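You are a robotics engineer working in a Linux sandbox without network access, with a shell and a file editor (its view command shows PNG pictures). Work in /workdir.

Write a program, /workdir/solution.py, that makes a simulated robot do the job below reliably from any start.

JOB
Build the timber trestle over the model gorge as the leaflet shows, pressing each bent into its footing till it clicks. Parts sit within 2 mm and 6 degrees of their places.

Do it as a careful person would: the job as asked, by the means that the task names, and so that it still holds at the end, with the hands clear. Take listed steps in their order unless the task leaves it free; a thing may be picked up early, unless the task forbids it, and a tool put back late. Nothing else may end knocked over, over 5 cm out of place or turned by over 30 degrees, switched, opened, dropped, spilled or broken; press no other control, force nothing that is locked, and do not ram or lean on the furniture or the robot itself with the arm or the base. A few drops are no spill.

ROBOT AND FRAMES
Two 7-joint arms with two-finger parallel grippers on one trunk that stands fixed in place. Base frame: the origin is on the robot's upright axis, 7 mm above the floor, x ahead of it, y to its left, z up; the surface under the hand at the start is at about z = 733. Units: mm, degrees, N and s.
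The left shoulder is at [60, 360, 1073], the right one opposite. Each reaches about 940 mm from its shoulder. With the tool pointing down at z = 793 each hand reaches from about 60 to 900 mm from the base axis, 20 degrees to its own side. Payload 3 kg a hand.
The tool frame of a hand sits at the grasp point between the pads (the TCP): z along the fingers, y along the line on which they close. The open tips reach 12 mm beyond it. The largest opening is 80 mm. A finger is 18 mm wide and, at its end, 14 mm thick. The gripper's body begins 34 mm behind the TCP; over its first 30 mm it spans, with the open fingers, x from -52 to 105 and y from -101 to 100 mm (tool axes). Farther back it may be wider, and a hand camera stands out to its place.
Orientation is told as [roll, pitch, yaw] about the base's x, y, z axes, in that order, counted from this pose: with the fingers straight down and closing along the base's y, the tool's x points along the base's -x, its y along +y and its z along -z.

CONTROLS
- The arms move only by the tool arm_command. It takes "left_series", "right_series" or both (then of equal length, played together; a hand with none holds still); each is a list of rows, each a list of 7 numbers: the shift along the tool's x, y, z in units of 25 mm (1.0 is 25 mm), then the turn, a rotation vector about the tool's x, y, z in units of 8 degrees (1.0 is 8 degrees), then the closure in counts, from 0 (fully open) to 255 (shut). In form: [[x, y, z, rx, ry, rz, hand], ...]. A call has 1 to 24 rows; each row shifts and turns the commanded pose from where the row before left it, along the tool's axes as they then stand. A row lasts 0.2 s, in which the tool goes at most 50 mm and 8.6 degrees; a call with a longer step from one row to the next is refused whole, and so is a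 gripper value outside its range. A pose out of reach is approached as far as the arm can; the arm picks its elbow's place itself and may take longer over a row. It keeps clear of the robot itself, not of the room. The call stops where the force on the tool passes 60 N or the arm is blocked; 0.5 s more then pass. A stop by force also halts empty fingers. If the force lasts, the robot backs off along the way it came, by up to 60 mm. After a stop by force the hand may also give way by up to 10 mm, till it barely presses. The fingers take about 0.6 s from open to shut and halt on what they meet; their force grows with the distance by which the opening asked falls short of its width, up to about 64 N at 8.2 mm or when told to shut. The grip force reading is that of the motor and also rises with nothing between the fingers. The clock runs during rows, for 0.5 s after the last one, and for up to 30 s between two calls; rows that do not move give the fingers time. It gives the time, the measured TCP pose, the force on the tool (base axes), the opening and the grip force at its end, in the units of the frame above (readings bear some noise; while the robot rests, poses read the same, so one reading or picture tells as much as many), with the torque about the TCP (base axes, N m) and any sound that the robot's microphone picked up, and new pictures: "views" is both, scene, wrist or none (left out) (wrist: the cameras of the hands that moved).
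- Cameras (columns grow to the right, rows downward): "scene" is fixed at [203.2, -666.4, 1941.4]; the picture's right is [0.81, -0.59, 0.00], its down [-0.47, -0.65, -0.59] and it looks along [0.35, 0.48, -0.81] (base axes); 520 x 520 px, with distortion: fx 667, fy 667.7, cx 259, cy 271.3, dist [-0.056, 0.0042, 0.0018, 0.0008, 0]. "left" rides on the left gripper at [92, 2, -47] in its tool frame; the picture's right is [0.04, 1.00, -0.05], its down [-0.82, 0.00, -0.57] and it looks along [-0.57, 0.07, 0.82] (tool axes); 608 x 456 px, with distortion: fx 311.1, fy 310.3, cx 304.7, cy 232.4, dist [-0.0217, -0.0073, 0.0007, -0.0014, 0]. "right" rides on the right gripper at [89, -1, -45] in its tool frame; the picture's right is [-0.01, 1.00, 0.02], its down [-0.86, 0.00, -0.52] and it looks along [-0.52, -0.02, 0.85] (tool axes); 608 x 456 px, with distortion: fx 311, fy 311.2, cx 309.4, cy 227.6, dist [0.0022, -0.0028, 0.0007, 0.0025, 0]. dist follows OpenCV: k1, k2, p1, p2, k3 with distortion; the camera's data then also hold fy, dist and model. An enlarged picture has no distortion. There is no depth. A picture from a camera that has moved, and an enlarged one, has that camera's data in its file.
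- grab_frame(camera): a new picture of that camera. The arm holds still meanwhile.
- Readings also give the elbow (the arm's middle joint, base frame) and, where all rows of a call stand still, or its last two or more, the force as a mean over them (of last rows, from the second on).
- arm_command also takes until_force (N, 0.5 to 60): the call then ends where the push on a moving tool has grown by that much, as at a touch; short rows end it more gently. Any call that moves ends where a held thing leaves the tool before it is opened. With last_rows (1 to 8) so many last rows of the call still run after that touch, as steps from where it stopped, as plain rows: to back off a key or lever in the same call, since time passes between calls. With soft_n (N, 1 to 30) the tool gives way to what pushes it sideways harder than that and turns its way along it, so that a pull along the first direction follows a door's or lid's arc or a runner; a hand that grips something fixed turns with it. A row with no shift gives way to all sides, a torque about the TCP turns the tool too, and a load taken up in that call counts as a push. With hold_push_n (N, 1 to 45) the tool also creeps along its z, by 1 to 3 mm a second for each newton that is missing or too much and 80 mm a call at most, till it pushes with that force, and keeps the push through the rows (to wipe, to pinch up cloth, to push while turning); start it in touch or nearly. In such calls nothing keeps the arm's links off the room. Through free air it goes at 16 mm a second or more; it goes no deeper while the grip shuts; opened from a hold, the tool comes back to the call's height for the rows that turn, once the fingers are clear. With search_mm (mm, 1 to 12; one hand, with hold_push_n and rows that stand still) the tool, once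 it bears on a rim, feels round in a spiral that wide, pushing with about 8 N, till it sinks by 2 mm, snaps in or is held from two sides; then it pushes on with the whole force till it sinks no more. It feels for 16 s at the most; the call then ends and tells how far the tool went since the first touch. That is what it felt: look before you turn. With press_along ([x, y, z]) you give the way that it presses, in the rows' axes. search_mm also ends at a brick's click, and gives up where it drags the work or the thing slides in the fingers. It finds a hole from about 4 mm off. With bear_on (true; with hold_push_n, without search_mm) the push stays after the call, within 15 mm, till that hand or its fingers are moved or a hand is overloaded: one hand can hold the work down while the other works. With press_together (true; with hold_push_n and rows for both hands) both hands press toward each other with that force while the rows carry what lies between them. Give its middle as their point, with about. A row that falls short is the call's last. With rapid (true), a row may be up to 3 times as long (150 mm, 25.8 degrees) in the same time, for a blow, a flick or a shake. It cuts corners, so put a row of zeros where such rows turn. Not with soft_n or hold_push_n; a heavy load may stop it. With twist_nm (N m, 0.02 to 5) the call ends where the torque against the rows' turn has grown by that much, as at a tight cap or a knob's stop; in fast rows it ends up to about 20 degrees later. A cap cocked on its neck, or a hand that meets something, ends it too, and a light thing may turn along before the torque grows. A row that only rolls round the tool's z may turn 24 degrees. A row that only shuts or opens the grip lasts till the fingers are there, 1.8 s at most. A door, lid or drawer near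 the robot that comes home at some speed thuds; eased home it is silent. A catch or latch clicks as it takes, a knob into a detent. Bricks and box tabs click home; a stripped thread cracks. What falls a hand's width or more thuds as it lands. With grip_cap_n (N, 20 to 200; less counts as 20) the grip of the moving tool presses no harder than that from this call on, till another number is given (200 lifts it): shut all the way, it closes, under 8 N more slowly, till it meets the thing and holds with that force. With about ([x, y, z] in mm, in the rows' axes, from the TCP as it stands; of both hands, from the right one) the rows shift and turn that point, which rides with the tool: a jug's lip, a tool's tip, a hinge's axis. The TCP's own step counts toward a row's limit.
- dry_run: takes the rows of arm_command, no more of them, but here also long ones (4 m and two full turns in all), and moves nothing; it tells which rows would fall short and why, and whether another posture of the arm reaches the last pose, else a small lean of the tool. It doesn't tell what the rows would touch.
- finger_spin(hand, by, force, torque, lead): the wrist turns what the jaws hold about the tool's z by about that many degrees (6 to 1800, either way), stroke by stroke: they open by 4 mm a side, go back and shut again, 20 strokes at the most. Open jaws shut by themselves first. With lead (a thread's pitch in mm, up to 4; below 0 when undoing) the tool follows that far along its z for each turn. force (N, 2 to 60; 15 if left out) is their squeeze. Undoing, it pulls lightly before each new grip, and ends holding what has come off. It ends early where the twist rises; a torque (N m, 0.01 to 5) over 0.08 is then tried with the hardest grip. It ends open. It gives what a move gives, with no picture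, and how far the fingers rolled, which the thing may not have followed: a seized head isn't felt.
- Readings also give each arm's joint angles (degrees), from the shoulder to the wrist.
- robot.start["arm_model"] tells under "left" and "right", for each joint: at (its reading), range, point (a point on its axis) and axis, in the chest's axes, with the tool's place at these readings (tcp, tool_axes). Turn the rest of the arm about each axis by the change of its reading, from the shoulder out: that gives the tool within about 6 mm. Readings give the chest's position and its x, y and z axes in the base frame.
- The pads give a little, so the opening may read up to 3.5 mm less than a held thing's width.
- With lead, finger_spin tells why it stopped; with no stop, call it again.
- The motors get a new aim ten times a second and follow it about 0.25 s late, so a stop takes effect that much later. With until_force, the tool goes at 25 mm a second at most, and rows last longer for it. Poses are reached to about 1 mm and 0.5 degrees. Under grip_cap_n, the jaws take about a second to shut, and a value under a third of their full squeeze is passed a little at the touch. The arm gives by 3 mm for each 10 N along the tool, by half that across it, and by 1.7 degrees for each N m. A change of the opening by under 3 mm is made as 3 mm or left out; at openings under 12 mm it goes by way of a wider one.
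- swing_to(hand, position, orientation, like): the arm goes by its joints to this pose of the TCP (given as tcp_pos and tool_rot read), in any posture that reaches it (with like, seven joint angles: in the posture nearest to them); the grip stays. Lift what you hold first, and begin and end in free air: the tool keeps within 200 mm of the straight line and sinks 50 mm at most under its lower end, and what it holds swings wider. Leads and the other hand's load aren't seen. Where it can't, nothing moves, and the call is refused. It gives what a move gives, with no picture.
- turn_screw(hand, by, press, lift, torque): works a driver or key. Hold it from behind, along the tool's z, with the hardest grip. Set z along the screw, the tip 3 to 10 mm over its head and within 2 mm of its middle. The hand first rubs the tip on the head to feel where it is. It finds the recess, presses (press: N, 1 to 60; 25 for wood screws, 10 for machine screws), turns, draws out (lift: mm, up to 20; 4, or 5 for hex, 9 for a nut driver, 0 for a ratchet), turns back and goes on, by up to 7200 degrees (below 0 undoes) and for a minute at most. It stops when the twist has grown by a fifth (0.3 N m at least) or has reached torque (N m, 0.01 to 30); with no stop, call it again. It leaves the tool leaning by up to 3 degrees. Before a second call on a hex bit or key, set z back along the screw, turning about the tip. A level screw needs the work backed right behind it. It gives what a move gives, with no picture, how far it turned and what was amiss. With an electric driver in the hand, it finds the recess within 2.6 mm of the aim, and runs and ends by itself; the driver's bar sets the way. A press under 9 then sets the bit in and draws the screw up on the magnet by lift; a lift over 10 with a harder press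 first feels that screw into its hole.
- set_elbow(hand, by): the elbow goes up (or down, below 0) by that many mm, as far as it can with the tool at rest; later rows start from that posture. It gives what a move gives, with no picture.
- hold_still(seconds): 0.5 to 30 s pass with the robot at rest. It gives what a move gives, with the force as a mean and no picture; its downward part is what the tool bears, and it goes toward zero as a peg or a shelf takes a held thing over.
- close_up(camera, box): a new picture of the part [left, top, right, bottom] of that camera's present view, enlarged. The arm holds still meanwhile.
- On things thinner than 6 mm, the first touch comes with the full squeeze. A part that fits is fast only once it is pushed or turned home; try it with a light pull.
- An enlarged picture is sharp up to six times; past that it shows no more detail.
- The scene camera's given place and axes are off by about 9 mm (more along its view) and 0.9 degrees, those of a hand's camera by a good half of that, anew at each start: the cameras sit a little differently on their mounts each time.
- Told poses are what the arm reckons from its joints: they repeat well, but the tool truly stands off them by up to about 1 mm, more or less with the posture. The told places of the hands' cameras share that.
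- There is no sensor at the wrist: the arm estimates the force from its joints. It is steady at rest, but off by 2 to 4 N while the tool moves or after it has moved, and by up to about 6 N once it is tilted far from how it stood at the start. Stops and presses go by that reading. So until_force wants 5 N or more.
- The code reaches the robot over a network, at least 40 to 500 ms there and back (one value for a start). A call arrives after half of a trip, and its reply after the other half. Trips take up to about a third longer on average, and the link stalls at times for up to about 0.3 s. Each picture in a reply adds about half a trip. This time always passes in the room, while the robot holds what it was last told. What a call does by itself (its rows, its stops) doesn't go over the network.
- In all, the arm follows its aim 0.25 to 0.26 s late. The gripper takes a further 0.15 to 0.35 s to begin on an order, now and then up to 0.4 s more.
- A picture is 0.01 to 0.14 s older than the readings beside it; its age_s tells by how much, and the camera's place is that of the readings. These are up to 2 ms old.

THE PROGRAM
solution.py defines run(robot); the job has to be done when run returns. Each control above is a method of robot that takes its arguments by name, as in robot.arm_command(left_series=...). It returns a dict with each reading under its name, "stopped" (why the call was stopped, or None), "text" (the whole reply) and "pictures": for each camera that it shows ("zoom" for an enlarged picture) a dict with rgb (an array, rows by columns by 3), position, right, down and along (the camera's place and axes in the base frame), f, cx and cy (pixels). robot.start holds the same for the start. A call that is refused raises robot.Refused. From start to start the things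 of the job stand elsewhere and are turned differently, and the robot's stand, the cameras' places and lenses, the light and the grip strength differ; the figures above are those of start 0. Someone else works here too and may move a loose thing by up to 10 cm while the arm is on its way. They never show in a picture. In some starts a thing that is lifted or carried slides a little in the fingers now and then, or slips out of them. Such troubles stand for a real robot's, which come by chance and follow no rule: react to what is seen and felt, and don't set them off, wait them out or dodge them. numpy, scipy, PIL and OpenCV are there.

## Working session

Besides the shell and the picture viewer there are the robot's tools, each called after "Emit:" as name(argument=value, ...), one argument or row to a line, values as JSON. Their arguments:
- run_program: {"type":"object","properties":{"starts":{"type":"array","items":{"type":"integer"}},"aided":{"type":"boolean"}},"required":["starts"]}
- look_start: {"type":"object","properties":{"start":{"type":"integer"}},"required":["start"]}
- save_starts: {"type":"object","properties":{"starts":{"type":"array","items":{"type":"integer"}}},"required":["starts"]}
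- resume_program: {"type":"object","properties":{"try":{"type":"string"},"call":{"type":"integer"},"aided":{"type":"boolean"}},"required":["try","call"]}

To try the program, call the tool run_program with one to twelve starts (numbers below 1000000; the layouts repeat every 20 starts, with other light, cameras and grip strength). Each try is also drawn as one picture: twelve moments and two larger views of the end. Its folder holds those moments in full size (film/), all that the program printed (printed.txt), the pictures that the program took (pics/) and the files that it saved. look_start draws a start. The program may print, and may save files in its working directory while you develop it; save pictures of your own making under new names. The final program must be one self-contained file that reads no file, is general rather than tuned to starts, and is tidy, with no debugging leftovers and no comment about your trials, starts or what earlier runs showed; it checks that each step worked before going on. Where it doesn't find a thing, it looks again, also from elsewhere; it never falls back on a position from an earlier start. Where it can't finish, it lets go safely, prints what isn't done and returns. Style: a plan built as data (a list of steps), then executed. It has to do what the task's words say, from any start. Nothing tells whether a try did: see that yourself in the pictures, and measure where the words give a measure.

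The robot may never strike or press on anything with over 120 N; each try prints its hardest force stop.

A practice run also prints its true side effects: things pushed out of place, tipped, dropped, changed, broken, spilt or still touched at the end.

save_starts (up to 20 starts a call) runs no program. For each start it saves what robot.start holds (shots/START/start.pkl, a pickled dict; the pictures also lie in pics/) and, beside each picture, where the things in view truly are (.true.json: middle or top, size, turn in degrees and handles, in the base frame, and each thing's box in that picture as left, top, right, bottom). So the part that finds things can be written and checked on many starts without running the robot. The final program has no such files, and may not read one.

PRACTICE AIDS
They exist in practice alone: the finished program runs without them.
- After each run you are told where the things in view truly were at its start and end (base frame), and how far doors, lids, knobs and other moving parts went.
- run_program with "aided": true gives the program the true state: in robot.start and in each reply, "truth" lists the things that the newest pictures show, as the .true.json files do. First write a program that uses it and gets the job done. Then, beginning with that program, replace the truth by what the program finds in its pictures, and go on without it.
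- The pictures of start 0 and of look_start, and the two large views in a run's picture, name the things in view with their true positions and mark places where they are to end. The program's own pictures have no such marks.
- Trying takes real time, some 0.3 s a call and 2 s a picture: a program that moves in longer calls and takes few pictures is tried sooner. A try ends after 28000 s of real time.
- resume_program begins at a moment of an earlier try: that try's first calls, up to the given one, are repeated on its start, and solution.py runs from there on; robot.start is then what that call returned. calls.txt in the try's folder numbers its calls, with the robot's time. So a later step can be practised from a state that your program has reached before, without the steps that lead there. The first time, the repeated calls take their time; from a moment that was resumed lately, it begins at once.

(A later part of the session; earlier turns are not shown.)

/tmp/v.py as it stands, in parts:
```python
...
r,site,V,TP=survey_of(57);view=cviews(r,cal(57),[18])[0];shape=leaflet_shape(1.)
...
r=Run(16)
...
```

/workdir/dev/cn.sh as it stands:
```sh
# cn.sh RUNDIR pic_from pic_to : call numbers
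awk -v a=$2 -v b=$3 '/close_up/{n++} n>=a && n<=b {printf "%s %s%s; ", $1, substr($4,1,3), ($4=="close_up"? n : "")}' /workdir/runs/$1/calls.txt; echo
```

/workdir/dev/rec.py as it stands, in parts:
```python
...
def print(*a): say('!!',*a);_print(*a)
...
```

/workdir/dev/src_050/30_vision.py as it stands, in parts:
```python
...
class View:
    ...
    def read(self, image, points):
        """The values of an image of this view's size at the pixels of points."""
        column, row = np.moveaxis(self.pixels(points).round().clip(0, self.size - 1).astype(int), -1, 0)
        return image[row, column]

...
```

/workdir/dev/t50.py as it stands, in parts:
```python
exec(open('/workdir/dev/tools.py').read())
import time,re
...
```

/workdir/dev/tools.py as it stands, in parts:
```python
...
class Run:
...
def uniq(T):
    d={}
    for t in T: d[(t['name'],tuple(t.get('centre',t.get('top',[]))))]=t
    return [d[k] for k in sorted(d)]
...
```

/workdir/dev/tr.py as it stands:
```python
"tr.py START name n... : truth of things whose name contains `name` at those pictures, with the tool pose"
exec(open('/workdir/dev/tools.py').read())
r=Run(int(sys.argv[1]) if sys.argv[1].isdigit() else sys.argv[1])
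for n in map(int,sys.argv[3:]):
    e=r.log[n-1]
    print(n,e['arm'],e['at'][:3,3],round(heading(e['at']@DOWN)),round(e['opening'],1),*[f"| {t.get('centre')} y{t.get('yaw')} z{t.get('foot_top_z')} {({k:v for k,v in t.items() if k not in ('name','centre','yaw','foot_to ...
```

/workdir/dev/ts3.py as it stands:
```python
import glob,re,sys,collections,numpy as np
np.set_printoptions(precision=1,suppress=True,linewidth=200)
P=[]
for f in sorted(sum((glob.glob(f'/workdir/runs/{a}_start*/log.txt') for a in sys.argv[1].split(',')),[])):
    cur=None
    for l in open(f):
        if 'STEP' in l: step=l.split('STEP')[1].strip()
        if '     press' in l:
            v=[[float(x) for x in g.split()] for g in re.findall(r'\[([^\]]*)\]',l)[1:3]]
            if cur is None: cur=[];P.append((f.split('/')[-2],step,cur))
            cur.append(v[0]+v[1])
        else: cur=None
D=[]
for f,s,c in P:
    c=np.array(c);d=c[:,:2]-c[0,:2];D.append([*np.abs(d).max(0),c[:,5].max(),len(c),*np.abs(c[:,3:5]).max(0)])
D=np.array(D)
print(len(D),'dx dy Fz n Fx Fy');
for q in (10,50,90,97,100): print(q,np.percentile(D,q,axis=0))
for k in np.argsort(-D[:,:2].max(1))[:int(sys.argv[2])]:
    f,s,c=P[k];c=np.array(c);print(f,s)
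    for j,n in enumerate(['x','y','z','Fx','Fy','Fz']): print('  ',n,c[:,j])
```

Emit:
run_program(
  starts=[110,111,112,113,114,115,116,117,118,119],
  aided=true,
)

```text
start 110: the program ran to its end; ended at 1548 s after 759 calls; force stops 0; side effects: none; picture: runs/050_start110/film.png
truly, at the start (base frame, mm): stone abutment middle [867.0, -449.0, 745.0], turned -61.0 degrees; fire barrel platform middle [552.0, -285.0, 745.0], turned -160.0 degrees; stone abutment middle [808.0, -292.0, 758.0], turned 74.0 degrees; fire barrel platform middle [581.0, -225.0, 745.0], turned -37.0 degrees; stringer span middle [633.0, -344.0, 755.0], turned -92.0 degrees; stringer span middle [691.0, -346.0, 755.0], turned -92.0 degrees; stringer span middle [748.0, -348.0, 755.0], turned -92.0 degrees; bridge track middle [668.0, -104.0, 762.0], turned -92.0 degrees; short trestle bent middle [670.0, 198.0, 770.0], turned 86.0 degrees; medium trestle bent middle [790.0, 108.0, 780.0], turned 91.0 degrees; tall trestle bent middle [676.0, 89.0, 787.0], turned 88.0 degrees; medium trestle bent middle [792.0, 174.0, 780.0], turned 88.0 degrees; short trestle bent middle [673.0, 120.0, 770.0], turned 87.0 degrees; model gorge middle [751.0, -106.0, 784.0], turned -92.0 degrees; trestle board middle [729.0, -105.0, 747.0], turned -92.0 degrees
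truly, at the end (base frame, mm): stone abutment middle [755.0, 31.0, 824.0], turned -92.0 degrees; fire barrel platform middle [724.0, -56.0, 842.0], turned 178.0 degrees; stone abutment middle [747.0, -244.0, 824.0], turned 88.0 degrees; fire barrel platform middle [778.0, -157.0, 842.0], turned 178.0 degrees; stringer span middle [754.0, -8.0, 838.0], turned -92.0 degrees; stringer span middle [748.0, -205.0, 838.0], turned -92.0 degrees; stringer span middle [751.0, -106.0, 838.0], turned -91.0 degrees; bridge track middle [751.0, -106.0, 846.0], turned -92.0 degrees; short trestle bent middle [754.0, -8.0, 815.0], turned 88.0 degrees; medium trestle bent middle [753.0, -57.0, 805.0], turned 88.0 degrees; tall trestle bent middle [751.0, -107.0, 799.0], turned 88.0 degrees; medium trestle bent middle [750.0, -156.0, 805.0], turned 89.0 degrees; short trestle bent middle [748.0, -205.0, 815.0], turned 88.0 degrees
The trestle is built.

start 111: the program ran to its end; ended at 1422 s after 808 calls; force stops 0; side effects: none; picture: runs/050_start111/film.png
truly, at the start (base frame, mm): stone abutment middle [797.0, -279.0, 766.0], turned -103.0 degrees; fire barrel platform middle [566.0, 73.0, 767.0], turned 115.0 degrees; stone abutment middle [828.0, -140.0, 766.0], turned 16.0 degrees; fire barrel platform middle [545.0, -213.0, 753.0], turned -127.0 degrees; stringer span middle [633.0, -235.0, 763.0], turned -84.0 degrees; stringer span middle [689.0, -229.0, 763.0], turned -84.0 degrees; stringer span middle [746.0, -222.0, 763.0], turned -84.0 degrees; bridge track middle [633.0, 7.0, 769.0], turned -84.0 degrees; short trestle bent middle [596.0, 266.0, 777.0], turned 105.0 degrees; medium trestle bent middle [713.0, 267.0, 787.0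], turned 110.0 degrees; tall trestle bent middle [604.0, 178.0, 794.0], turned 87.0 degrees; medium trestle bent middle [703.0, 311.0, 787.0], turned 111.0 degrees; short trestle bent middle [596.0, 220.0, 777.0], turned 93.0 degrees; model gorge middle [715.0, 16.0, 792.0], turned -84.0 degrees; trestle board middle [694.0, 13.0, 754.0], turned -84.0 degrees; contact cleaner can middle [686.0, -492.0, 809.0], turned -21.0 degrees
truly, at the end (base frame, mm): stone abutment middle [700.0, 151.0, 831.0], turned -84.0 degrees; fire barrel platform middle [681.0, 61.0, 849.0], turned 97.0 degrees; stone abutment middle [730.0, -120.0, 831.0], turned 96.0 degrees; fire barrel platform middle [749.0, -30.0, 849.0], turned -174.0 degrees; stringer span middle [704.0, 113.0, 845.0], turned -83.0 degrees; stringer span middle [715.0, 16.0, 845.0], turned -84.0 degrees; stringer span middle [726.0, -82.0, 845.0], turned -84.0 degrees; bridge track middle [716.0, 15.0, 852.0], turned -84.0 degrees; short trestle bent middle [704.0, 113.0, 822.0], turned 97.0 degrees; medium trestle bent middle [710.0, 64.0, 813.0], turned 96.0 degrees; tall trestle bent middle [715.0, 16.0, 806.0], turned 96.0 degrees; medium trestle bent middle [720.0, -33.0, 813.0], turned 96.0 degrees; short trestle bent middle [726.0, -82.0, 822.0], turned 96.0 degrees; contact cleaner can middle [686.0, -492.0, 809.0], turned -21.0 degrees
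Setback (clear the track in the middle): it is no longer where it was.
Setback (fit the track in the middle): it is no longer where it was.
The trestle is built.

start 112: the program ran to its end; ended at 1658 s after 820 calls; force stops 0; side effects: none; picture: runs/050_start112/film.png
truly, at the start (base frame, mm): stone abutment middle [809.0, 71.0, 756.0], turned -105.0 degrees; fire barrel platform middle [687.0, 297.0, 756.0], turned -56.0 degrees; stone abutment middle [806.0, -123.0, 756.0], turned 73.0 degrees; fire barrel platform middle [566.0, -72.0, 743.0], turned -81.0 degrees; stringer span middle [636.0, -126.0, 753.0], turned -87.0 degrees; stringer span middle [690.0, -122.0, 753.0], turned -87.0 degrees; stringer span middle [743.0, -119.0, 753.0], turned -87.0 degrees; bridge track middle [649.0, 104.0, 759.0], turned -87.0 degrees; short trestle bent middle [616.0, 356.0, 766.0], turned 85.0 degrees; medium trestle bent middle [749.0, 345.0, 776.0], turned 87.0 degrees; tall trestle bent middle [640.0, 285.0, 782.0], turned 93.0 degrees; medium trestle bent middle [720.0, 387.0, 776.0], turned 112.0 degrees; short trestle bent middle [638.0, 327.0, 766.0], turned 93.0 degrees; model gorge middle [727.0, 108.0, 780.0], turned -87.0 degrees; trestle board middle [706.0, 107.0, 745.0], turned -87.0 degrees; instant glue bottle middle [734.0, 533.0, 793.0], turned 112.0 degrees
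truly, at the end (base frame, mm): stone abutment middle [719.0, 238.0, 817.0], turned -86.0 degrees; fire barrel platform middle [756.0, 64.0, 834.0], turned 3.0 degrees; stone abutment middle [733.0, -21.0, 817.0], turned 93.0 degrees; fire barrel platform middle [697.0, 154.0, 834.0], turned -87.0 degrees; stringer span middle [732.0, 16.0, 831.0], turned -86.0 degrees; stringer span middle [721.0, 202.0, 831.0], turned -87.0 degrees; stringer span middle [726.0, 109.0, 831.0], turned -87.0 degrees; bridge track middle [726.0, 109.0, 838.0], turned -87.0 degrees; short trestle bent middle [732.0, 16.0, 809.0], turned 93.0 degrees; medium trestle bent middle [729.0, 62.0, 800.0], turned 93.0 degrees; tall trestle bent middle [726.0, 108.0, 794.0], turned 93.0 degrees; medium trestle bent middle [724.0, 155.0, 800.0], turned 93.0 degrees; short trestle bent middle [721.0, 201.0, 809.0], turned 93.0 degrees
Setback (fit the abutment on the left): it is no longer where it was.
The trestle is built.

start 113: the program ran to its end; ended at 1508 s after 747 calls; force stops 0; side effects: none; picture: runs/050_start113/film.png
truly, at the start (base frame, mm): stone abutment middle [817.0, -231.0, 764.0], turned 122.0 degrees; fire barrel platform middle [671.0, 214.0, 765.0], turned -176.0 degrees; stone abutment middle [767.0, -426.0, 751.0], turned -107.0 degrees; fire barrel platform middle [535.0, 179.0, 751.0], turned -68.0 degrees; stringer span middle [614.0, -323.0, 761.0], turned -88.0 degrees; stringer span middle [670.0, -321.0, 761.0], turned -88.0 degrees; stringer span middle [725.0, -318.0, 761.0], turned -88.0 degrees; bridge track middle [632.0, -86.0, 767.0], turned -88.0 degrees; short trestle bent middle [598.0, 199.0, 775.0], turned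 106.0 degrees; medium trestle bent middle [735.0, 144.0, 785.0], turned 92.0 degrees; tall trestle bent middle [626.0, 101.0, 792.0], turned 92.0 degrees; medium trestle bent middle [740.0, 214.0, 785.0], turned 92.0 degrees; short trestle bent middle [615.0, 128.0, 775.0], turned 104.0 degrees; model gorge middle [712.0, -83.0, 789.0], turned -88.0 degrees; trestle board middle [691.0, -84.0, 753.0], turned -88.0 degrees
truly, at the end (base frame, mm): stone abutment middle [717.0, -217.0, 828.0], turned 92.0 degrees; fire barrel platform middle [742.0, -131.0, 845.0], turned -178.0 degrees; stone abutment middle [707.0, 50.0, 828.0], turned -88.0 degrees; fire barrel platform middle [683.0, -36.0, 845.0], turned -88.0 degrees; stringer span middle [709.0, 13.0, 842.0], turned -88.0 degrees; stringer span middle [713.0, -84.0, 842.0], turned -88.0 degrees; stringer span middle [716.0, -180.0, 842.0], turned -88.0 degrees; bridge track middle [713.0, -84.0, 849.0], turned -88.0 degrees; short trestle bent middle [709.0, 13.0, 820.0], turned 92.0 degrees; medium trestle bent middle [711.0, -35.0, 810.0], turned 92.0 degrees; tall trestle bent middle [712.0, -83.0, 803.0], turned 92.0 degrees; medium trestle bent middle [714.0, -132.0, 810.0], turned 91.0 degrees; short trestle bent middle [716.0, -180.0, 820.0], turned 92.0 degrees
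The trestle is built.

start 114: the program ran to its end; ended at 1873 s after 927 calls; force stops 0; side effects: none; picture: runs/050_start114/film.png
truly, at the start (base frame, mm): stone abutment middle [773.0, -321.0, 747.0], turned 85.0 degrees; fire barrel platform middle [537.0, -203.0, 748.0], turned -17.0 degrees; stone abutment middle [853.0, -74.0, 756.0], turned 80.0 degrees; fire barrel platform middle [581.0, 28.0, 746.0], turned -106.0 degrees; stringer span middle [638.0, -224.0, 758.0], turned -89.0 degrees; stringer span middle [692.0, -223.0, 758.0], turned -89.0 degrees; stringer span middle [746.0, -222.0, 758.0], turned -89.0 degrees; bridge track middle [660.0, 5.0, 764.0], turned -89.0 degrees; short trestle bent middle [651.0, 284.0, 771.0], turned 97.0 degrees; medium trestle bent middle [769.0, 240.0, 781.0], turned 96.0 degrees; tall trestle bent middle [645.0, 201.0, 787.0], turned 94.0 degrees; medium trestle bent middle [763.0, 274.0, 781.0], turned 91.0 degrees; short trestle bent middle [657.0, 229.0, 771.0], turned 91.0 degrees; model gorge middle [738.0, 7.0, 785.0], turned -89.0 degrees; trestle board middle [717.0, 7.0, 749.0], turned -89.0 degrees
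truly, at the end (base frame, mm): stone abutment middle [736.0, 137.0, 822.0], turned -89.0 degrees; fire barrel platform middle [710.0, 53.0, 839.0], turned 1.0 degrees; stone abutment middle [741.0, -123.0, 822.0], turned 90.0 degrees; fire barrel platform middle [766.0, -39.0, 839.0], turned -179.0 degrees; stringer span middle [740.0, -87.0, 836.0], turned -89.0 degrees; stringer span middle [736.0, 100.0, 836.0], turned -89.0 degrees; stringer span middle [738.0, 7.0, 836.0], turned -89.0 degrees; bridge track middle [738.0, 6.0, 843.0], turned -89.0 degrees; short trestle bent middle [736.0, 100.0, 814.0], turned 91.0 degrees; medium trestle bent middle [737.0, 54.0, 805.0], turned 91.0 degrees; tall trestle bent middle [738.0, 7.0, 798.0], turned 91.0 degrees; medium trestle bent middle [739.0, -40.0, 805.0], turned 91.0 degrees; short trestle bent middle [740.0, -86.0, 814.0], turned 91.0 degrees
Setback (fit the abutment on the left): it is no longer where it was.
The trestle is built.

start 115: the program ran to its end; ended at 1233 s after 738 calls; force stops 0; side effects: none; picture: runs/050_start115/film.png
truly, at the start (base frame, mm): stone abutment middle [868.0, -329.0, 747.0], turned 133.0 degrees; fire barrel platform middle [553.0, 238.0, 747.0], turned 0.0 degrees; stone abutment middle [821.0, -384.0, 760.0], turned -133.0 degrees; fire barrel platform middle [530.0, 20.0, 747.0], turned 140.0 degrees; stringer span middle [611.0, -337.0, 757.0], turned -88.0 degrees; stringer span middle [667.0, -334.0, 757.0], turned -88.0 degrees; stringer span middle [723.0, -332.0, 757.0], turned -88.0 degrees; bridge track middle [629.0, -99.0, 763.0], turned -88.0 degrees; short trestle bent middle [628.0, 199.0, 771.0], turned 84.0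 degrees; medium trestle bent middle [735.0, 149.0, 781.0], turned 85.0 degrees; tall trestle bent middle [624.0, 90.0, 788.0], turned 92.0 degrees; medium trestle bent middle [732.0, 181.0, 781.0], turned 93.0 degrees; short trestle bent middle [623.0, 133.0, 771.0], turned 92.0 degrees; model gorge middle [711.0, -96.0, 785.0], turned -88.0 degrees; trestle board middle [689.0, -97.0, 749.0], turned -88.0 degrees
truly, at the end (base frame, mm): stone abutment middle [705.0, 39.0, 824.0], turned 92.0 degrees; fire barrel platform middle [741.0, -143.0, 842.0], turned -88.0 degrees; stone abutment middle [716.0, -230.0, 824.0], turned -88.0 degrees; fire barrel platform middle [681.0, -48.0, 842.0], turned 93.0 degrees; stringer span middle [707.0, 1.0, 838.0], turned -88.0 degrees; stringer span middle [711.0, -96.0, 838.0], turned -88.0 degrees; stringer span middle [715.0, -192.0, 838.0], turned -88.0 degrees; bridge track middle [711.0, -95.0, 845.0], turned -88.0 degrees; short trestle bent middle [707.0, 1.0, 816.0], turned 92.0 degrees; medium trestle bent middle [713.0, -144.0, 806.0], turned 92.0 degrees; tall trestle bent middle [711.0, -95.0, 799.0], turned 92.0 degrees; medium trestle bent middle [709.0, -47.0, 806.0], turned 92.0 degrees; short trestle bent middle [714.0, -192.0, 816.0], turned 92.0 degrees
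The trestle is built.

start 116: the program ran to its end; ended at 1459 s after 744 calls; force stops 0; side effects: none; picture: runs/050_start116/film.png
truly, at the start (base frame, mm): stone abutment middle [845.0, -53.0, 767.0], turned 28.0 degrees; fire barrel platform middle [560.0, -222.0, 754.0], turned -127.0 degrees; stone abutment middle [877.0, -423.0, 753.0], turned 174.0 degrees; fire barrel platform middle [524.0, -258.0, 754.0], turned -81.0 degrees; stringer span middle [617.0, -362.0, 764.0], turned -95.0 degrees; stringer span middle [674.0, -367.0, 764.0], turned -95.0 degrees; stringer span middle [731.0, -371.0, 764.0], turned -95.0 degrees; bridge track middle [665.0, -122.0, 771.0], turned -95.0 degrees; short trestle bent middle [695.0, 147.0, 779.0], turned 87.0 degrees; medium trestle bent middle [801.0, 83.0, 789.0], turned 85.0 degrees; tall trestle bent middle [690.0, 86.0, 796.0], turned 86.0 degrees; medium trestle bent middle [794.0, 130.0, 789.0], turned 86.0 degrees; short trestle bent middle [687.0, 115.0, 779.0], turned 85.0 degrees; model gorge middle [748.0, -129.0, 793.0], turned -95.0 degrees; trestle board middle [726.0, -127.0, 755.0], turned -95.0 degrees; contact cleaner can middle [742.0, 373.0, 810.0], turned -114.0 degrees
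truly, at the end (base frame, mm): stone abutment middle [736.0, -266.0, 833.0], turned -95.0 degrees; fire barrel platform middle [772.0, -181.0, 851.0], turned -95.0 degrees; stone abutment middle [760.0, 8.0, 833.0], turned -95.0 degrees; fire barrel platform middle [724.0, -77.0, 851.0], turned -95.0 degrees; stringer span middle [757.0, -30.0, 848.0], turned -95.0 degrees; stringer span middle [748.0, -129.0, 848.0], turned -95.0 degrees; stringer span middle [739.0, -228.0, 848.0], turned -95.0 degrees; bridge track middle [748.0, -129.0, 855.0], turned -95.0 degrees; short trestle bent middle [756.0, -30.0, 824.0], turned -96.0 degrees; medium trestle bent middle [744.0, -178.0, 815.0], turned 85.0 degrees; tall trestle bent middle [748.0, -129.0, 808.0], turned 85.0 degrees; medium trestle bent middle [752.0, -79.0, 815.0], turned 85.0 degrees; short trestle bent middle [739.0, -228.0, 824.0], turned 85.0 degrees
Setback (clear the abutment on the right): stopped in row 19 (right hand): the held thing left the tool; the commanded pose is now the measured one.
The trestle is built.

start 117: the program ran to its end; ended at 1197 s after 677 calls; force stops 0; side effects: none; picture: runs/050_start117/film.png
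truly, at the start (base frame, mm): stone abutment middle [792.0, -287.0, 755.0], turned -9.0 degrees; fire barrel platform middle [541.0, 278.0, 755.0], turned 165.0 degrees; stone abutment middle [785.0, -413.0, 755.0], turned 93.0 degrees; fire barrel platform middle [465.0, -257.0, 755.0], turned 115.0 degrees; stringer span middle [564.0, -295.0, 765.0], turned -92.0 degrees; stringer span middle [620.0, -297.0, 765.0], turned -92.0 degrees; stringer span middle [676.0, -299.0, 765.0], turned -92.0 degrees; bridge track middle [601.0, -59.0, 771.0], turned -92.0 degrees; short trestle bent middle [612.0, 235.0, 779.0], turned 90.0 degrees; medium trestle bent middle [725.0, 179.0, 789.0], turned 88.0 degrees; tall trestle bent middle [626.0, 106.0, 796.0], turned 84.0 degrees; medium trestle bent middle [710.0, 236.0, 789.0], turned 81.0 degrees; short trestle bent middle [605.0, 190.0, 779.0], turned 84.0 degrees; rail cleaner bottle middle [540.0, -490.0, 822.0], turned -117.0 degrees; model gorge middle [682.0, -63.0, 793.0], turned -92.0 degrees; trestle board middle [661.0, -62.0, 757.0], turned -92.0 degrees
truly, at the end (base frame, mm): stone abutment middle [688.0, 71.0, 832.0], turned 87.0 degrees; fire barrel platform middle [707.0, -112.0, 850.0], turned 88.0 degrees; stone abutment middle [676.0, -197.0, 832.0], turned 87.0 degrees; fire barrel platform middle [656.0, -14.0, 850.0], turned 177.0 degrees; stringer span middle [686.0, 34.0, 846.0], turned -92.0 degrees; stringer span middle [682.0, -63.0, 846.0], turned -93.0 degrees; stringer span middle [678.0, -160.0, 846.0], turned -93.0 degrees; bridge track middle [682.0, -63.0, 853.0], turned -93.0 degrees; short trestle bent middle [686.0, 34.0, 824.0], turned 87.0 degrees; medium trestle bent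 middle [684.0, -15.0, 814.0], turned 87.0 degrees; tall trestle bent middle [682.0, -63.0, 807.0], turned 87.0 degrees; medium trestle bent middle [680.0, -111.0, 814.0], turned 88.0 degrees; short trestle bent middle [677.0, -160.0, 824.0], turned 88.0 degrees; rail cleaner bottle middle [540.0, -490.0, 822.0], turned -117.0 degrees
The trestle is built.

start 118: the program ran to its end; ended at 1563 s after 766 calls; force stops 0; side effects: none; picture: runs/050_start118/film.png
truly, at the start (base frame, mm): stone abutment middle [815.0, -334.0, 756.0], turned -35.0 degrees; fire barrel platform middle [608.0, 284.0, 744.0], turned 94.0 degrees; stone abutment middle [908.0, -326.0, 743.0], turned 152.0 degrees; fire barrel platform middle [505.0, -24.0, 744.0], turned 11.0 degrees; stringer span middle [643.0, -307.0, 753.0], turned -88.0 degrees; stringer span middle [697.0, -305.0, 753.0], turned -88.0 degrees; stringer span middle [750.0, -303.0, 753.0], turned -88.0 degrees; bridge track middle [661.0, -79.0, 759.0], turned -88.0 degrees; short trestle bent middle [629.0, 199.0, 767.0], turned 96.0 degrees; medium trestle bent middle [761.0, 142.0, 776.0], turned 92.0 degrees; tall trestle bent middle [657.0, 116.0, 782.0], turned 97.0 degrees; medium trestle bent middle [772.0, 172.0, 776.0], turned 78.0 degrees; short trestle bent middle [647.0, 165.0, 767.0], turned 109.0 degrees; rail cleaner bottle middle [766.0, -485.0, 811.0], turned -165.0 degrees; model gorge middle [738.0, -77.0, 780.0], turned -88.0 degrees; trestle board middle [718.0, -77.0, 745.0], turned -88.0 degrees
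truly, at the end (base frame, mm): fire barrel platform middle [712.0, -31.0, 834.0], turned 92.0 degrees; stone abutment middle [735.0, 53.0, 817.0], turned 93.0 degrees; fire barrel platform middle [768.0, -121.0, 834.0], turned 3.0 degrees; stringer span middle [740.0, -76.0, 831.0], turned -88.0 degrees; stringer span middle [737.0, 17.0, 831.0], turned -88.0 degrees; stringer span middle [743.0, -168.0, 831.0], turned -88.0 degrees; bridge track middle [740.0, -75.0, 838.0], turned -88.0 degrees; short trestle bent middle [736.0, 17.0, 809.0], turned 92.0 degrees; medium trestle bent middle [741.0, -122.0, 800.0], turned 92.0 degrees; tall trestle bent middle [740.0, -76.0, 794.0], turned 92.0 degrees; medium trestle bent middle [738.0, -30.0, 800.0], turned 92.0 degrees; short trestle bent middle [743.0, -168.0, 809.0], turned 92.0 degrees
The trestle is built.

start 119: the program ran to its end; ended at 1656 s after 997 calls; force stops 0; side effects: none; picture: runs/050_start119/film.png
truly, at the start (base frame, mm): stone abutment middle [701.0, -364.0, 747.0], turned 152.0 degrees; fire barrel platform middle [504.0, 65.0, 748.0], turned -145.0 degrees; stone abutment middle [807.0, -267.0, 747.0], turned -138.0 degrees; fire barrel platform middle [474.0, -81.0, 748.0], turned 22.0 degrees; stringer span middle [575.0, -245.0, 757.0], turned -92.0 degrees; stringer span middle [629.0, -246.0, 757.0], turned -92.0 degrees; stringer span middle [683.0, -248.0, 757.0], turned -92.0 degrees; bridge track middle [608.0, -18.0, 763.0], turned -92.0 degrees; short trestle bent middle [625.0, 263.0, 771.0], turned 84.0 degrees; medium trestle bent middle [714.0, 219.0, 780.0], turned 86.0 degrees; tall trestle bent middle [596.0, 148.0, 787.0], turned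 82.0 degrees; medium trestle bent middle [719.0, 264.0, 780.0], turned 101.0 degrees; short trestle bent middle [603.0, 225.0, 771.0], turned 91.0 degrees; contact cleaner can middle [484.0, 388.0, 804.0], turned 4.0 degrees; rail cleaner bottle middle [661.0, 430.0, 814.0], turned -155.0 degrees; model gorge middle [686.0, -20.0, 784.0], turned -92.0 degrees
truly, at the end (base frame, mm): stone abutment middle [692.0, 109.0, 821.0], turned 88.0 degrees; fire barrel platform middle [714.0, -67.0, 839.0], turned 178.0 degrees; stone abutment middle [685.0, -149.0, 821.0], turned -92.0 degrees; fire barrel platform middle [663.0, 27.0, 839.0], turned -2.0 degrees; stringer span middle [691.0, 73.0, 835.0], turned -92.0 degrees; stringer span middle [688.0, -20.0, 835.0], turned -92.0 degrees; stringer span middle [685.0, -113.0, 835.0], turned -92.0 degrees; bridge track middle [688.0, -21.0, 842.0], turned -92.0 degrees; short trestle bent middle [691.0, 73.0, 814.0], turned 88.0 degrees; medium trestle bent middle [687.0, -67.0, 804.0], turned 88.0 degrees; tall trestle bent middle [688.0, -20.0, 798.0], turned 88.0 degrees; medium trestle bent middle [690.0, 26.0, 804.0], turned 88.0 degrees; short trestle bent middle [686.0, -113.0, 814.0], turned 88.0 degrees; contact cleaner can middle [484.0, 388.0, 804.0], turned 4.0 degrees; rail cleaner bottle middle [661.0, 430.0, 814.0], turned -155.0 degrees
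Setback (fit the abutment on the right): it is no longer where it was.
Setback (fit the platform on the right): it does not go in.
Setback (check the track in the middle): it does not sit right.
The trestle is built.
```

```bash
cd /workdir; n=$(tail -1 runs/050_start118/log.txt | cut -c2-4); python3 dev/tr.py 118 abutment $((n-6)) $((n-4)) $((n-2)) $n | cut -c1-250; python3 dev/ts3.py 050 2; awk '/STEP fit the platform on the right/{f=1} f&&!/align|unwind|settle|no route|opened/{print; n++} n>62{exit}' runs/050_start119/log.txt | cut -c1-170
```

```text
194 left [ 627.82   96.16 1072.9 ] -38 79.7 | [735.0, 53.0, 817.0] y93.0 z[809.0, 825.0] {'tilt': 0} | [744.0, -204.0, 817.0] y92.0 z[809.0, 825.0] {'tilt': 0}
196 left [ 498.87  120.54 1094.  ] -36 79.7 | [735.0, 53.0, 817.0] y93.0 z[809.0, 825.0] {'tilt': 0} | [744.0, -204.0, 817.0] y92.0 z[809.0, 825.0] {'tilt': 0}
198 right [739.16 -75.92 906.04] 37 80.0 | [735.0, 53.0, 817.0] y93.0 z[809.0, 825.0] {'tilt': 0} | [744.0, -204.0, 817.0] y92.0 z[809.0, 825.0] {'tilt': 0}
200 left [710.47 -31.21 907.67] -33 79.7 | [735.0, 53.0, 817.0] y93.0 z[809.0, 825.0] {'tilt': 0} | [744.0, -204.0, 817.0] y92.0 z[809.0, 825.0] {'tilt': 0}
46 dx dy Fz n Fx Fy
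10 [0.6 0.3 8.8 3.  0.7 0.6]
50 [ 1.   0.9 15.9  4.   1.6  1.1]
90 [ 1.7  1.7 25.   6.   2.8  1.9]
97 [ 1.9  1.8 30.   7.   3.8  2.5]
100 [ 2.2  2.1 31.4  7.   4.9  3.1]
050_start113 press the medium bent on the right
   x [ 1.2 -1.   0.1]
   y [0.1 0.1 0.4]
   z [-0.6 -0.5 -1.7]
   Fx [1.4 1.6 1.7]
   Fy [ 1.9 -0.3  0. ]
   Fz [0.1 5.3 8.4]
050_start114 press the short bent on the left
   x [ 0.5 -0.5 -0.5 -0.3]
   y [-0.8  1.4 -0.3 -0.3]
   z [ 1.4  0.8  1.1 -0.2]
   Fx [-0.4  0.4 -0.7  1. ]
   Fy [-0.4 -1.2  0.  -0.7]
   Fz [-0.4  4.   8.9 12.8]
[216 1683] STEP fit the platform on the right
[219 1698]    found platf[505, 64, 747]L0:0.94
[219 1703]   GRASP platform right 3  from [505.  64. 747.] 0 [-0. -0. 35.] [ 0.  0. -2.] 12 12 to [712. -68. 829.] 0
[220 1707]    pregrasp 50 [-0.01  0.67  0.33  0.14  0.25  0.04] 0.91
[220 1713]    closed [ 0.34 -0.54  0.03] 10.3 11.5 [-0.8 -1.6  3.8]
[220 1719]    watcher [-190.29  244.86  309.27] [-27.55 -15.18 -50.76]
[222 1725]      slid 2 0.74
[222 1725]    in hand [-0.72 -0.24  0.05] [ 4.3  -1.35  5.41] [0.69 0.8 ] [75, 73] off [ 1.49 -1.42 11.68] [-4.16 -1.14 -5.17]
[222 1731]    watcher [-164.39  209.9   283.78] [-27.55 -15.18 -50.76]
[224 1737]      slid 6 0.76
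[224 1737]    in hand [1.04 0.26 0.88] [-0.57 -0.76 -1.32] [0.73 0.79] [71, 69] off [-0.64  0.55 10.91] [ 0.89 -0.82  1.41]
[226 1741]    hidden [6, 20]
[226 1748]    touch [ 0.16 -0.17  2.1 ] [ 0.23  0.13 -0.1 ] [-0.3 -2.1  2.3] 0
[226 1759]    again [ 0.46 -0.27  2.1 ] [ 0.23  0.13 -0.1 ] [ 0.9 -1.7  2.3] 0
[228 1761]    hidden [6, 20]
[230 1770]      slid 6 0.69
[230 1770]    in hand [ 0.05 -0.32 -0.5 ] [-1.49  2.79 -1.15] [0.53 0.88] [77, 63] off [-0.79 -0.12 12.29] [1.66 2.9  1.16]
[232 1774]    hidden [28, 20]
[232 1781]    touch [-0.13  0.32  2.79] [0.14 0.15 0.2 ] [ 2.6 -1.3  2.7] 0
[232 1790]    again [0.07 0.42 2.79] [0.14 0.15 0.2 ] [ 4.  -1.2  3. ] 0
[234 1792]    hidden [4, 20]
[236 1801]      slid 1 0.89
[236 1801]    in hand [-0.6   0.11 -0.68] [-2.57 -1.24 -3.4 ] [0.92 0.87] [79, 86] off [ 0.92  1.25 13.53] [ 2.75 -1.18  3.49]
[236 1806]    watcher [-160.5   203.51  380.23] [-15.92 -10.64 -55.03]
[238 1811]    in hand [-0.22 -0.15  0.03] [0.08 0.35 0.26] [0.87 0.87] [70, 61] off [-0.21 -0.31 12.48] [-0.09  0.12 -0.32]
[240 1814]    hidden [8, 20]
[240 1820]    touch [0.06 0.28 3.32] [-0.07  0.1   0.21] [ 0.6 -2.1  3.4] 0
[240 1831]    again [0.36 0.38 3.32] [-0.07  0.1   0.21] [ 0.1 -2.6  2.6] 0
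[242 1834]    hidden [9, 20]
[244 1843]    in hand [-0.01 -0.05 -0.02] [ 0.17 -0.02  0.17] [0.84 0.85] [69, 63] off [ 0.24 -0.05 13.11] [-0.27  0.1   0.02]
[246 1846]    hidden [11, 20]
[246 1851]    touch [0.19 0.04 3.14] [ 0.15 -0.03  0.04] [ 1.2 -0.4  3.4] 0
[246 1861]    again [-0.01  0.74  3.44] [-0.05 -0.22  0.14] [-0.1 -1.2  3.2] 0
[248 1863]    hidden [7, 20]
[250 1873]      slid 0 0.84
[250 1873]    in hand [-0.07 -0.07  0.04] [0.11 0.2  0.04] [0.85 0.83] [69, 63] off [-0.26 -0.23 13.3 ] [-0.11 -0.05 -0.  ]
[252 1879]    hidden [31, 20]
[252 1885]    touch [0.74 0.4  3.21] [-0.16 -0.02  0.  ] [ 2.3 -0.5  3.1] 0
[252 1896]    again [1.04 0.4  3.21] [-0.16 -0.02  0.  ] [ 1.5 -0.6  3. ] 0
[254 1899]    hidden [32, 20]
[256 1908]    in hand [ 0.02 -0.01 -0.02] [-0.17  0.24 -0.05] [0.84 0.87] [69, 86] off [ 1.03 -0.8  12.93] [0.07 0.19 0.04]
[258 1912]    hidden [34, 20]
[258 1919]    touch [0.13 0.34 3.53] [-0.2  -0.27  0.05] [ 0.2 -2.2  2.7] 0
[258 1931]    again [0.63 0.24 3.53] [-0.2  -0.27  0.05] [-0.7 -0.2  3.9] 0
[260 1933]    hidden [7, 20]
[262 1948]      slid 16 0.7
[262 1948]    in hand [ 2.54 -0.15 -1.38] [ -0.83 -13.09  -1.03] [0.76 0.63] [76, 58] off [ 0.63 -1.43 13.72] [  0.24 -13.4    1.09]
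[262 1954]    watcher [-92.05 250.82 283.89] [-32.63  -3.49 -59.07]
[264 1961]    in hand [-0.24  0.18  0.  ] [ 1.02  2.29 -0.46] [0.59 0.63] [83, 82] off [-0.3  -0.4  12.47] [-0.54  2.3   0.67]
[266 1967]    hidden [25, 20]
[266 1974]    touch [0.16 0.03 5.3 ] [ 0.04 -0.17  0.25] [ 1.3 -1.9  2. ] 0
[268 1978]    in hand [0.73 0.21 1.43] [ -1.35 -12.07   2.26] [0.34 0.68] [50, 19] off [2.95 0.51 3.36] [  0.26 -12.31  -2.28]
[268 2004] STEP check the track in the middle
[268 2007]    watcher [-285.81  224.97  300.3 ] [-26.3  -19.46 -29.43]
[271 2014]    CHECK [ 0.14  0.22 -0.36  0.01  0.08  0.3 ] [0.46 0.41 0.54] [2.11 0.57 1.05] 0.77
[271 2014] STEP check the platform on the left
[271 2018]    watcher [-312.78  271.46  296.95] [-26.3  -19.46 -29.43]
[273 2023]    CHECK [-0.15 -0.06  0.53 -0.07  0.12  0.28] [0.73 0.87] [0.18 0.56 0.31] 0.9
[273 2023] !! Setback (fit the platform on the right): it does not go in.
[275 2033]    board [ 1.92 -0.02  0.  ] 0.03 0.88
[278 2044]    found platf[495, -1, 747]L0:0.90
[278 2046]   GRASP platform right 4  from [495.  -1. 747.] 0 [ 0. -0. -5.] [ 0.  0. -2.] 12 12 to [714. -68. 829.] 0
[279 2050]    pregrasp 50 [ 0.28 -0.17  0.42 -0.13  0.09 -0.1 ] 0.94
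```

```bash
cd /workdir && cat > dev/al.py <<'P'
import re,sys,numpy as np
np.set_printoptions(precision=1,suppress=True,linewidth=200)
exec(open('/workdir/dev/tools.py').read())
d=sorted(glob.glob(f'/workdir/runs/*_start{sys.argv[1]}'))[0];r=Run(d)
S=[]
for l in open(d+'/log.txt'):
    if 'STEP' in l: S.append([l.split('STEP')[1].strip().replace('the ',''),[],0])
    elif ' align ' in l: S[-1][1].append([float(x) for x in re.findall(r'\[([^\]]*)\]',l)[1].split()]+[float(l.split()[-2])]);S[-1][2]=int(l[1:4])
for s,v,n in S:
    if v: print(n,s,np.round(np.median(v,0)[[0,1,2,5,6]],2),[(t['centre'][:2],t['yaw']) for t in uniq(r.log[n-1]['truth'] or []) if 'gorge' in t['name'] or 'board' in t['name']])
P
python3 dev/al.py 119;  python3 dev/al.py 118 | head -12
```

```text
34 fit tall bent in middle [-0.25  0.32 -0.12  0.01  0.96] [([686.0, -20.0], -92.0), ([666.0, -19.0], -92.0)]
44 fit medium bent on right [-0.54  0.39 -0.08  0.04  0.78] [([686.0, -20.0], -92.0), ([666.0, -19.0], -92.0)]
51 fit medium bent on left [-0.32  0.16 -0.16 -0.04  0.75] [([686.0, -20.0], -92.0), ([666.0, -19.0], -92.0)]
58 fit short bent on right [-0.2   0.08 -0.12 -0.02  0.63] [([686.0, -20.0], -92.0), ([666.0, -19.0], -92.0)]
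70 fit short bent on left [-0.15  0.06  0.06 -0.04  0.64] [([686.0, -20.0], -92.0), ([666.0, -19.0], -92.0)]
80 fit abutment on left [ 0.35 -0.34  0.36 -0.11  0.54] [([686.0, -21.0], -92.0), ([666.0, -20.0], -92.0)]
82 check abutment on left [ 0.39 -0.54  0.32 -0.12  0.62] [([686.0, -21.0], -92.0), ([666.0, -20.0], -92.0)]
101 fit abutment on right [0.76 0.12 0.2  0.02 0.6 ] [([686.0, -21.0], -92.0), ([666.0, -20.0], -92.0)]
103 check abutment on right [ 0.84 -0.1   0.17  0.    0.64] [([686.0, -21.0], -92.0), ([666.0, -20.0], -92.0)]
105 check abutment on left [ 0.44 -0.17  0.16 -0.08  0.68] [([686.0, -21.0], -92.0), ([666.0, -20.0], -92.0)]
112 fit stringer on left [ 0.48 -0.01 -0.05 -0.01  0.66] [([686.0, -21.0], -92.0), ([666.0, -20.0], -92.0)]
114 check stringer on left [ 0.34  0.02 -0.08  0.    0.62] [([686.0, -21.0], -92.0), ([666.0, -20.0], -92.0)]
121 fit stringer in middle [0.71 0.08 0.02 0.02 0.7 ] [([686.0, -21.0], -92.0), ([666.0, -20.0], -92.0)]
123 check stringer in middle [-0.53  0.54 -0.07 -0.14  0.38] [([688.0, -20.0], -92.0), ([668.0, -19.0], -92.0)]
127 check abutment on right [-0.08 -0.09  0.14  0.02  0.45] [([688.0, -20.0], -92.0), ([668.0, -19.0], -92.0)]
137 fit stringer on right [1.62 0.43 0.05 0.02 0.52] [([688.0, -20.0], -92.0), ([668.0, -19.0], -92.0)]
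139 check stringer on right [ 0.07  0.82 -0.5  -0.03  0.35] [([688.0, -20.0], -92.0), ([668.0, -19.0], -92.0)]
141 check stringer on left [ 0.6  -0.19  0.32 -0.18  0.49] [([688.0, -20.0], -92.0), ([668.0, -19.0], -92.0)]
143 check stringer in middle [ 0.9  -0.22  0.62 -0.1   0.55] [([688.0, -20.0], -92.0), ([668.0, -19.0], -92.0)]
198 fit track in middle [ 2.01 -0.09  0.72  0.01  0.58] [([688.0, -20.0], -92.0), ([668.0, -19.0], -92.0)]
201 check track in middle [ 2.13 -0.24  1.09 -0.01  0.61] [([688.0, -20.0], -92.0), ([668.0, -19.0], -92.0)]
211 fit platform on left [ 1.9  -0.04  0.45 -0.05  0.64] [([688.0, -20.0], -92.0), ([668.0, -19.0], -92.0)]
213 check platform on left [ 2.28 -0.06  0.42 -0.02  0.68] [([688.0, -20.0], -92.0), ([668.0, -19.0], -92.0)]
216 check track in middle [-0.18  0.16  0.44  0.    0.39] [([688.0, -20.0], -92.0), ([668.0, -19.0], -92.0)]
268 fit platform on right [ 0.03 -0.02  0.39 -0.03  0.36] [([688.0, -20.0], -92.0), ([668.0, -19.0], -92.0)]
271 check track in middle [-0.68  0.18  0.42  0.    0.36] [([688.0, -20.0], -92.0), ([668.0, -19.0], -92.0)]
285 check platform on left [0.97 0.08 0.35 0.04 0.47] [([688.0, -20.0], -92.0), ([668.0, -19.0], -92.0)]
287 check platform on right [0.32 0.17 0.17 0.06 0.41] [([688.0, -20.0], -92.0), ([668.0, -19.0], -92.0)]
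311 check track in middle [ 0.29  0.17  0.11 -0.01  0.66] [([688.0, -20.0], -92.0), ([668.0, -19.0], -92.0)]
313 check platform on left [ 0.5   0.18  0.82 -0.02  0.55] [([688.0, -20.0], -92.0), ([668.0, -19.0], -92.0)]
36 fit tall bent in middle [-0.08 -0.14 -0.05  0.    0.98] [([739.0, -76.0], -88.0), ([718.0, -77.0], -88.0)]
46 fit medium bent on right [-0.48 -0.15  0.46  0.    0.82] [([738.0, -77.0], -88.0), ([718.0, -77.0], -88.0)]
55 fit medium bent on left [-0.37 -0.42  0.16 -0.05  0.76] [([738.0, -77.0], -88.0), ([718.0, -77.0], -88.0)]
62 fit short bent on right [-0.68 -0.3   0.12  0.02  0.72] [([738.0, -77.0], -88.0), ([718.0, -77.0], -88.0)]
69 fit short bent on left [-0.44 -0.42  0.12 -0.05  0.71] [([738.0, -77.0], -88.0), ([718.0, -77.0], -88.0)]
83 fit abutment on left [-0.22 -0.11  0.11 -0.11  0.64] [([738.0, -76.0], -88.0), ([718.0, -77.0], -88.0)]
85 check abutment on left [ 0.02  0.46  0.04 -0.09  0.72] [([738.0, -76.0], -88.0), ([718.0, -77.0], -88.0)]
95 fit abutment on right [-0.08  0.36 -0.17  0.03  0.6 ] [([739.0, -76.0], -88.0), ([718.0, -77.0], -88.0)]
97 check abutment on right [-0.02  0.39  0.1   0.04  0.62] [([739.0, -76.0], -88.0), ([718.0, -77.0], -88.0)]
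99 check abutment on left [ 0.07  0.42  0.01 -0.04  0.6 ] [([739.0, -76.0], -88.0), ([718.0, -77.0], -88.0)]
106 fit stringer on left [ 0.    0.23 -0.08  0.    0.68] [([739.0, -76.0], -88.0), ([718.0, -77.0], -88.0)]
108 check stringer on left [ 0.18  0.12  0.06 -0.06  0.66] [([739.0, -76.0], -88.0), ([718.0, -77.0], -88.0)]
```

```bash
cd /workdir && awk '/STEP fit the stringer in the middle/{f=1} f&&!/unwind|settle|no route/{print; n++} n>20{exit}' runs/050_start119/log.txt | cut -c1-170; awk '/STEP fit the track/{f=1} /STEP check the track/{exit} f&&/touch|again|in hand/{print}' runs/050_start119/log.txt | cut -c1-170; python3 dev/al.py 118 | tail -n +13 | cut -c1-100; sh dev/cn.sh 050_start119 119 123;  awk '/close_up/{n++} n>=119 && n<=122' runs/050_start119/calls.txt | tr '\n' ';'
```

```text
[114 1011] STEP fit the stringer in the middle
[114 1015]   GRASP stringer right 15  from [ 629. -247.  757.] 0 [-0. -0. 88.] [ 0. -0. 88.] 24 12 to [687. -21. 829.] 0
[115 1018]    pregrasp 50 [ 0.41  0.25  0.11 -0.14  0.04  0.  ] 0.92
[115 1023]    closed [-0.15 -0.06 -0.33] 23.2 24.2 [-1.6 -1.7  1.7]
[115 1029]    watcher [-37.29 317.93 284.86] [-32.14   4.   -75.71]
[117 1036]      align [ 0.96 -0.42  0.02  0.17  0.    0.1 ] 0.72 1018
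[117 1037]      align [ 0.25  0.09 -0.01 -0.05  0.02 -0.01] 0.62 1383
[117 1037]    in hand [-0.16 -0.16  0.04] [-0.05 -0.21 -0.43] [0.81 0.82] [602, 516] off [ 0.34 -0.55 16.19] [0.07 0.1  0.45]
[119 1043]      align [ 0.92  0.    0.2   0.   -0.18  0.02] 0.76 983
[119 1044]      align [ 0.27  0.26  0.03 -0.08  0.03  0.03] 0.67 1251
[119 1044]    in hand [ 0.13 -0.09  0.03] [-0.28 -0.23  0.02] [0.88 0.76] [566, 511] off [0.59 0.03 4.95] [ 0.3   0.37 -0.05]
[119 1047]    touch [0.36 0.04 0.96] [-0.19  0.03  0.01] [-0.6 -2.   2. ] 0
[121 1049]      align [ 0.89  0.06  0.25  0.01 -0.15  0.04] 0.72 1040
[121 1049]      align [ 0.53  0.3  -0.16 -0.11  0.06 -0.  ] 0.66 1334
[121 1049]    in hand [ 0.15  0.26 -0.23] [ 0.07 -0.08  0.05] [0.84 0.76] [538, 470] off [ 0.32 -0.03  0.72] [-0.23  0.1  -0.12]
[121 1052]      opened 24.5 24.7
[121 1054]      opened 29.2 28.9
[121 1056] STEP check the stringer in the middle
[123 1059]      align [-0.57  0.29  0.09  0.09 -0.08  0.05] 0.37 1626
[123 1059]      align [-0.5   0.79 -0.23 -0.    0.07 -0.32] 0.38 2006
[123 1061]    CHECK [ 1.94  0.91  0.56 -0.02 -0.3  -2.07] [0.95 0.81] [2.16 0.63 2.09] 0.91
[150 1223]    in hand [-1.91  1.39 -1.1 ] [-0.05  0.12  0.15] [0.78 0.72 0.67] [410, 200, 302] off [-1.28  1.86 25.08] [-0.18  0.37 -0.21]
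[153 1235]    in hand [-0.52 -0.15 -1.31] [ 0.22  0.11 -0.01] [0.91 0.62 0.45] [412, 204, 296] off [0.16 0.46 5.22] [-0.28  0.14 -0.19]
[156 1256]    in hand [ 2.21 -2.56  1.97] [ 0.32 -0.1  -0.11] [0.79 0.63 0.68] [411, 200, 304] off [ 2.57 -2.06  2.77] [ 0.05 -0.37  0.35]
[159 1289]    in hand [-0.24  1.93 -1.34] [-0.48 -0.22 -0.45] [0.73 0.69 0.26] [412, 205, 298] off [-1.72  0.3   6.15] [0.21 0.48 0.41]
[159 1304]    touch [ 0.46 -0.    3.26] [-0.44 -0.19 -0.08] [ 0.9 -2.3  4.4] 0
[159 1311]    again [0.56 0.5  3.16] [-0.34 -0.09 -0.09] [ 0.7 -1.6  3.3] 0
[162 1325]    in hand [-0.47  0.46 -0.82] [0.35 0.57 0.6 ] [0.76 0.33 0.4 ] [413, 211, 298] off [-0.14  0.66  3.83] [-1.08 -0.38 -0.74]
[165 1360]    in hand [-0.69 -1.57  1.75] [ 0.   -0.23 -0.02] [0.73 0.61 0.62] [415, 208, 304] off [ 0.85  1.45 11.47] [-0.62  0.03 -0.72]
[168 1370]    in hand [-0.17  2.16  0.11] [-0.17  0.1  -0.03] [0.8  0.33 0.72] [412, 204, 312] off [-2.19  0.68  4.37] [-0.24  0.52  0.14]
[171 1386]    in hand [ 0.15 -0.25 -0.07] [-0.57 -0.07 -0.  ] [0.4  0.48 0.77] [412, 203, 306] off [-0.1  -0.66  4.86] [0.05 0.42 0.14]
[171 1398]    touch [0.24 0.2  0.81] [-0.1   0.39  0.07] [-0.7  1.3  1.4] 0
[171 1404]    again [0.54 0.6  0.81] [-0.1   0.39  0.07] [-1.6  1.8  1.5] 0
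[174 1409]    in hand [-0.54 -2.65  0.08] [ 0.67  0.14 -0.02] [0.86 0.29 0.68] [415, 199, 305] off [3.23 0.89 0.76] [-0.39 -0.2   0.05]
[177 1427]    in hand [-0.23  2.56 -1.86] [-0.29 -0.69 -0.95] [0.85 0.33 0.35] [411, 200, 289] off [-0.4   1.38 12.4 ] [0.33 0.03 1.02]
[180 1451]    in hand [0.57 0.31 0.16] [-0.11 -0.06  0.21] [0.83 0.33 0.37] [412, 210, 295] off [ 0.01 -0.71  5.1 ] [ 0.17  0.38 -0.2 ]
[183 1473]    in hand [1.71 0.1  1.73] [0.52 0.25 0.68] [0.65 0.71 0.62] [412, 212, 311] off [ 0.4  -1.18  2.7 ] [-0.03 -0.59 -0.87]
[186 1486]    in hand [-1.31 -2.05 -0.34] [-0.17  0.08  0.09] [0.78 0.58 0.63] [415, 207, 301] off [1.94 1.02 4.35] [-0.56  0.46 -0.18]
[186 1495]    touch [0.44 0.   3.54] [-0.04 -0.13  0.16] [-0.4 -0.1  2.2] 0
[186 1502]    again [0.44 0.4  3.64] [-0.04 -0.13  0.16] [ 1.2 -0.8  2.2] 0
[189 1508]    in hand [0.05 1.75 0.55] [-0.07  0.13 -0.04] [0.75 0.34 0.76] [414, 204, 306] off [-1.76  0.49  2.9 ] [-0.3  -0.01  0.19]
[192 1530]    in hand [-1.03 -0.29 -1.88] [0.22 0.01 0.11] [0.86 0.59 0.51] [411, 200, 295] off [-2.22  0.34 14.55] [-0.4  -0.21  0.08]
[195 1545]    in hand [ 0.2   0.04 -0.23] [ 0.17  0.1  -0.07] [0.82 0.23 0.48] [412, 203, 294] off [-0.56 -0.02  4.99] [-0.43 -0.42  0.13]
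[195 1564]    touch [0.83 0.17 3.11] [-0.17 -0.06  0.05] [ 2.7 -1.4  1.7] 0
[195 1572]    again [0.83 0.17 2.71] [-0.28 -0.35 -0.05] [ 0.9 -1.7  2.8] 0
[198 1577]    in hand [1.76 0.41 2.34] [-0.21 -0.27 -0.03] [0.75 0.59 0.63] [412, 206, 312] off [-0.67 -0.97  0.21] [-0.1  -0.02 -0.05]
115 fit stringer in middle [ 0.08  0.33  0.33 -0.07  0.72] [([739.0, -76.0], -88.0), ([718.0, -77.0]
117 check stringer in middle [ 0.06  0.36  0.26 -0.08  0.72] [([739.0, -76.0], -88.0), ([718.0, -77.
119 check abutment on right [ 0.32  0.88  0.2  -0.08  0.66] [([739.0, -76.0], -88.0), ([718.0, -77.0
128 fit stringer on right [ 0.22  0.68  0.37 -0.08  0.72] [([739.0, -76.0], -88.0), ([718.0, -77.0],
130 check stringer on right [ 0.18  0.76  0.2  -0.12  0.72] [([739.0, -76.0], -88.0), ([718.0, -77.0
132 check stringer on left [ 0.12  0.38  0.76 -0.06  0.6 ] [([739.0, -76.0], -88.0), ([718.0, -77.0]
134 check stringer in middle [-0.2   1.02  0.76  0.09  0.6 ] [([739.0, -76.0], -88.0), ([718.0, -77.
165 fit track in middle [0.33 0.49 0.02 0.04 0.69] [([739.0, -76.0], -88.0), ([718.0, -77.0], -88.0)
168 check track in middle [ 0.59  0.5   0.03 -0.03  0.68] [([739.0, -76.0], -88.0), ([718.0, -77.0],
178 fit platform on left [ 0.25  0.57  0.74 -0.08  0.62] [([739.0, -76.0], -88.0), ([718.0, -77.0], 
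180 check platform on left [ 0.15  0.34  0.86 -0.1   0.6 ] [([739.0, -76.0], -88.0), ([718.0, -77.0]
183 check track in middle [ 0.24  0.68  0.4  -0.03  0.59] [([739.0, -76.0], -88.0), ([718.0, -77.0],
193 fit platform on right [ 0.78  0.69  0.45 -0.06  0.63] [([740.0, -76.0], -88.0), ([719.0, -77.0],
195 check platform on right [ 0.81  0.3   0.26 -0.09  0.68] [([740.0, -76.0], -88.0), ([719.0, -77.0
198 check track in middle [ 0.51  0.74  0.36 -0.02  0.6 ] [([740.0, -76.0], -88.0), ([719.0, -77.0],
200 check platform on left [ 0.88  0.4   0.76 -0.14  0.57] [([740.0, -76.0], -88.0), ([719.0, -77.0]
471 clo119; 472 arm; 473 clo120; 474 clo121; 475 arm; 476 arm; 477 arm; 478 arm; 479 arm; 480 clo122; 481 clo123; 482 dry; 483 arm; 484 dry; 485 arm; 486 arm; 487 dry; 488 arm; 
471 812.0 s close_up;472 814.8 s arm_command;473 814.9 s close_up;474 815.0 s close_up;475 817.2 s arm_command;476 818.6 s arm_command;477 820.3 s arm_command;478 821.9 s arm_command;479 823.9 s arm_command;480 823.9 s close_up;
```

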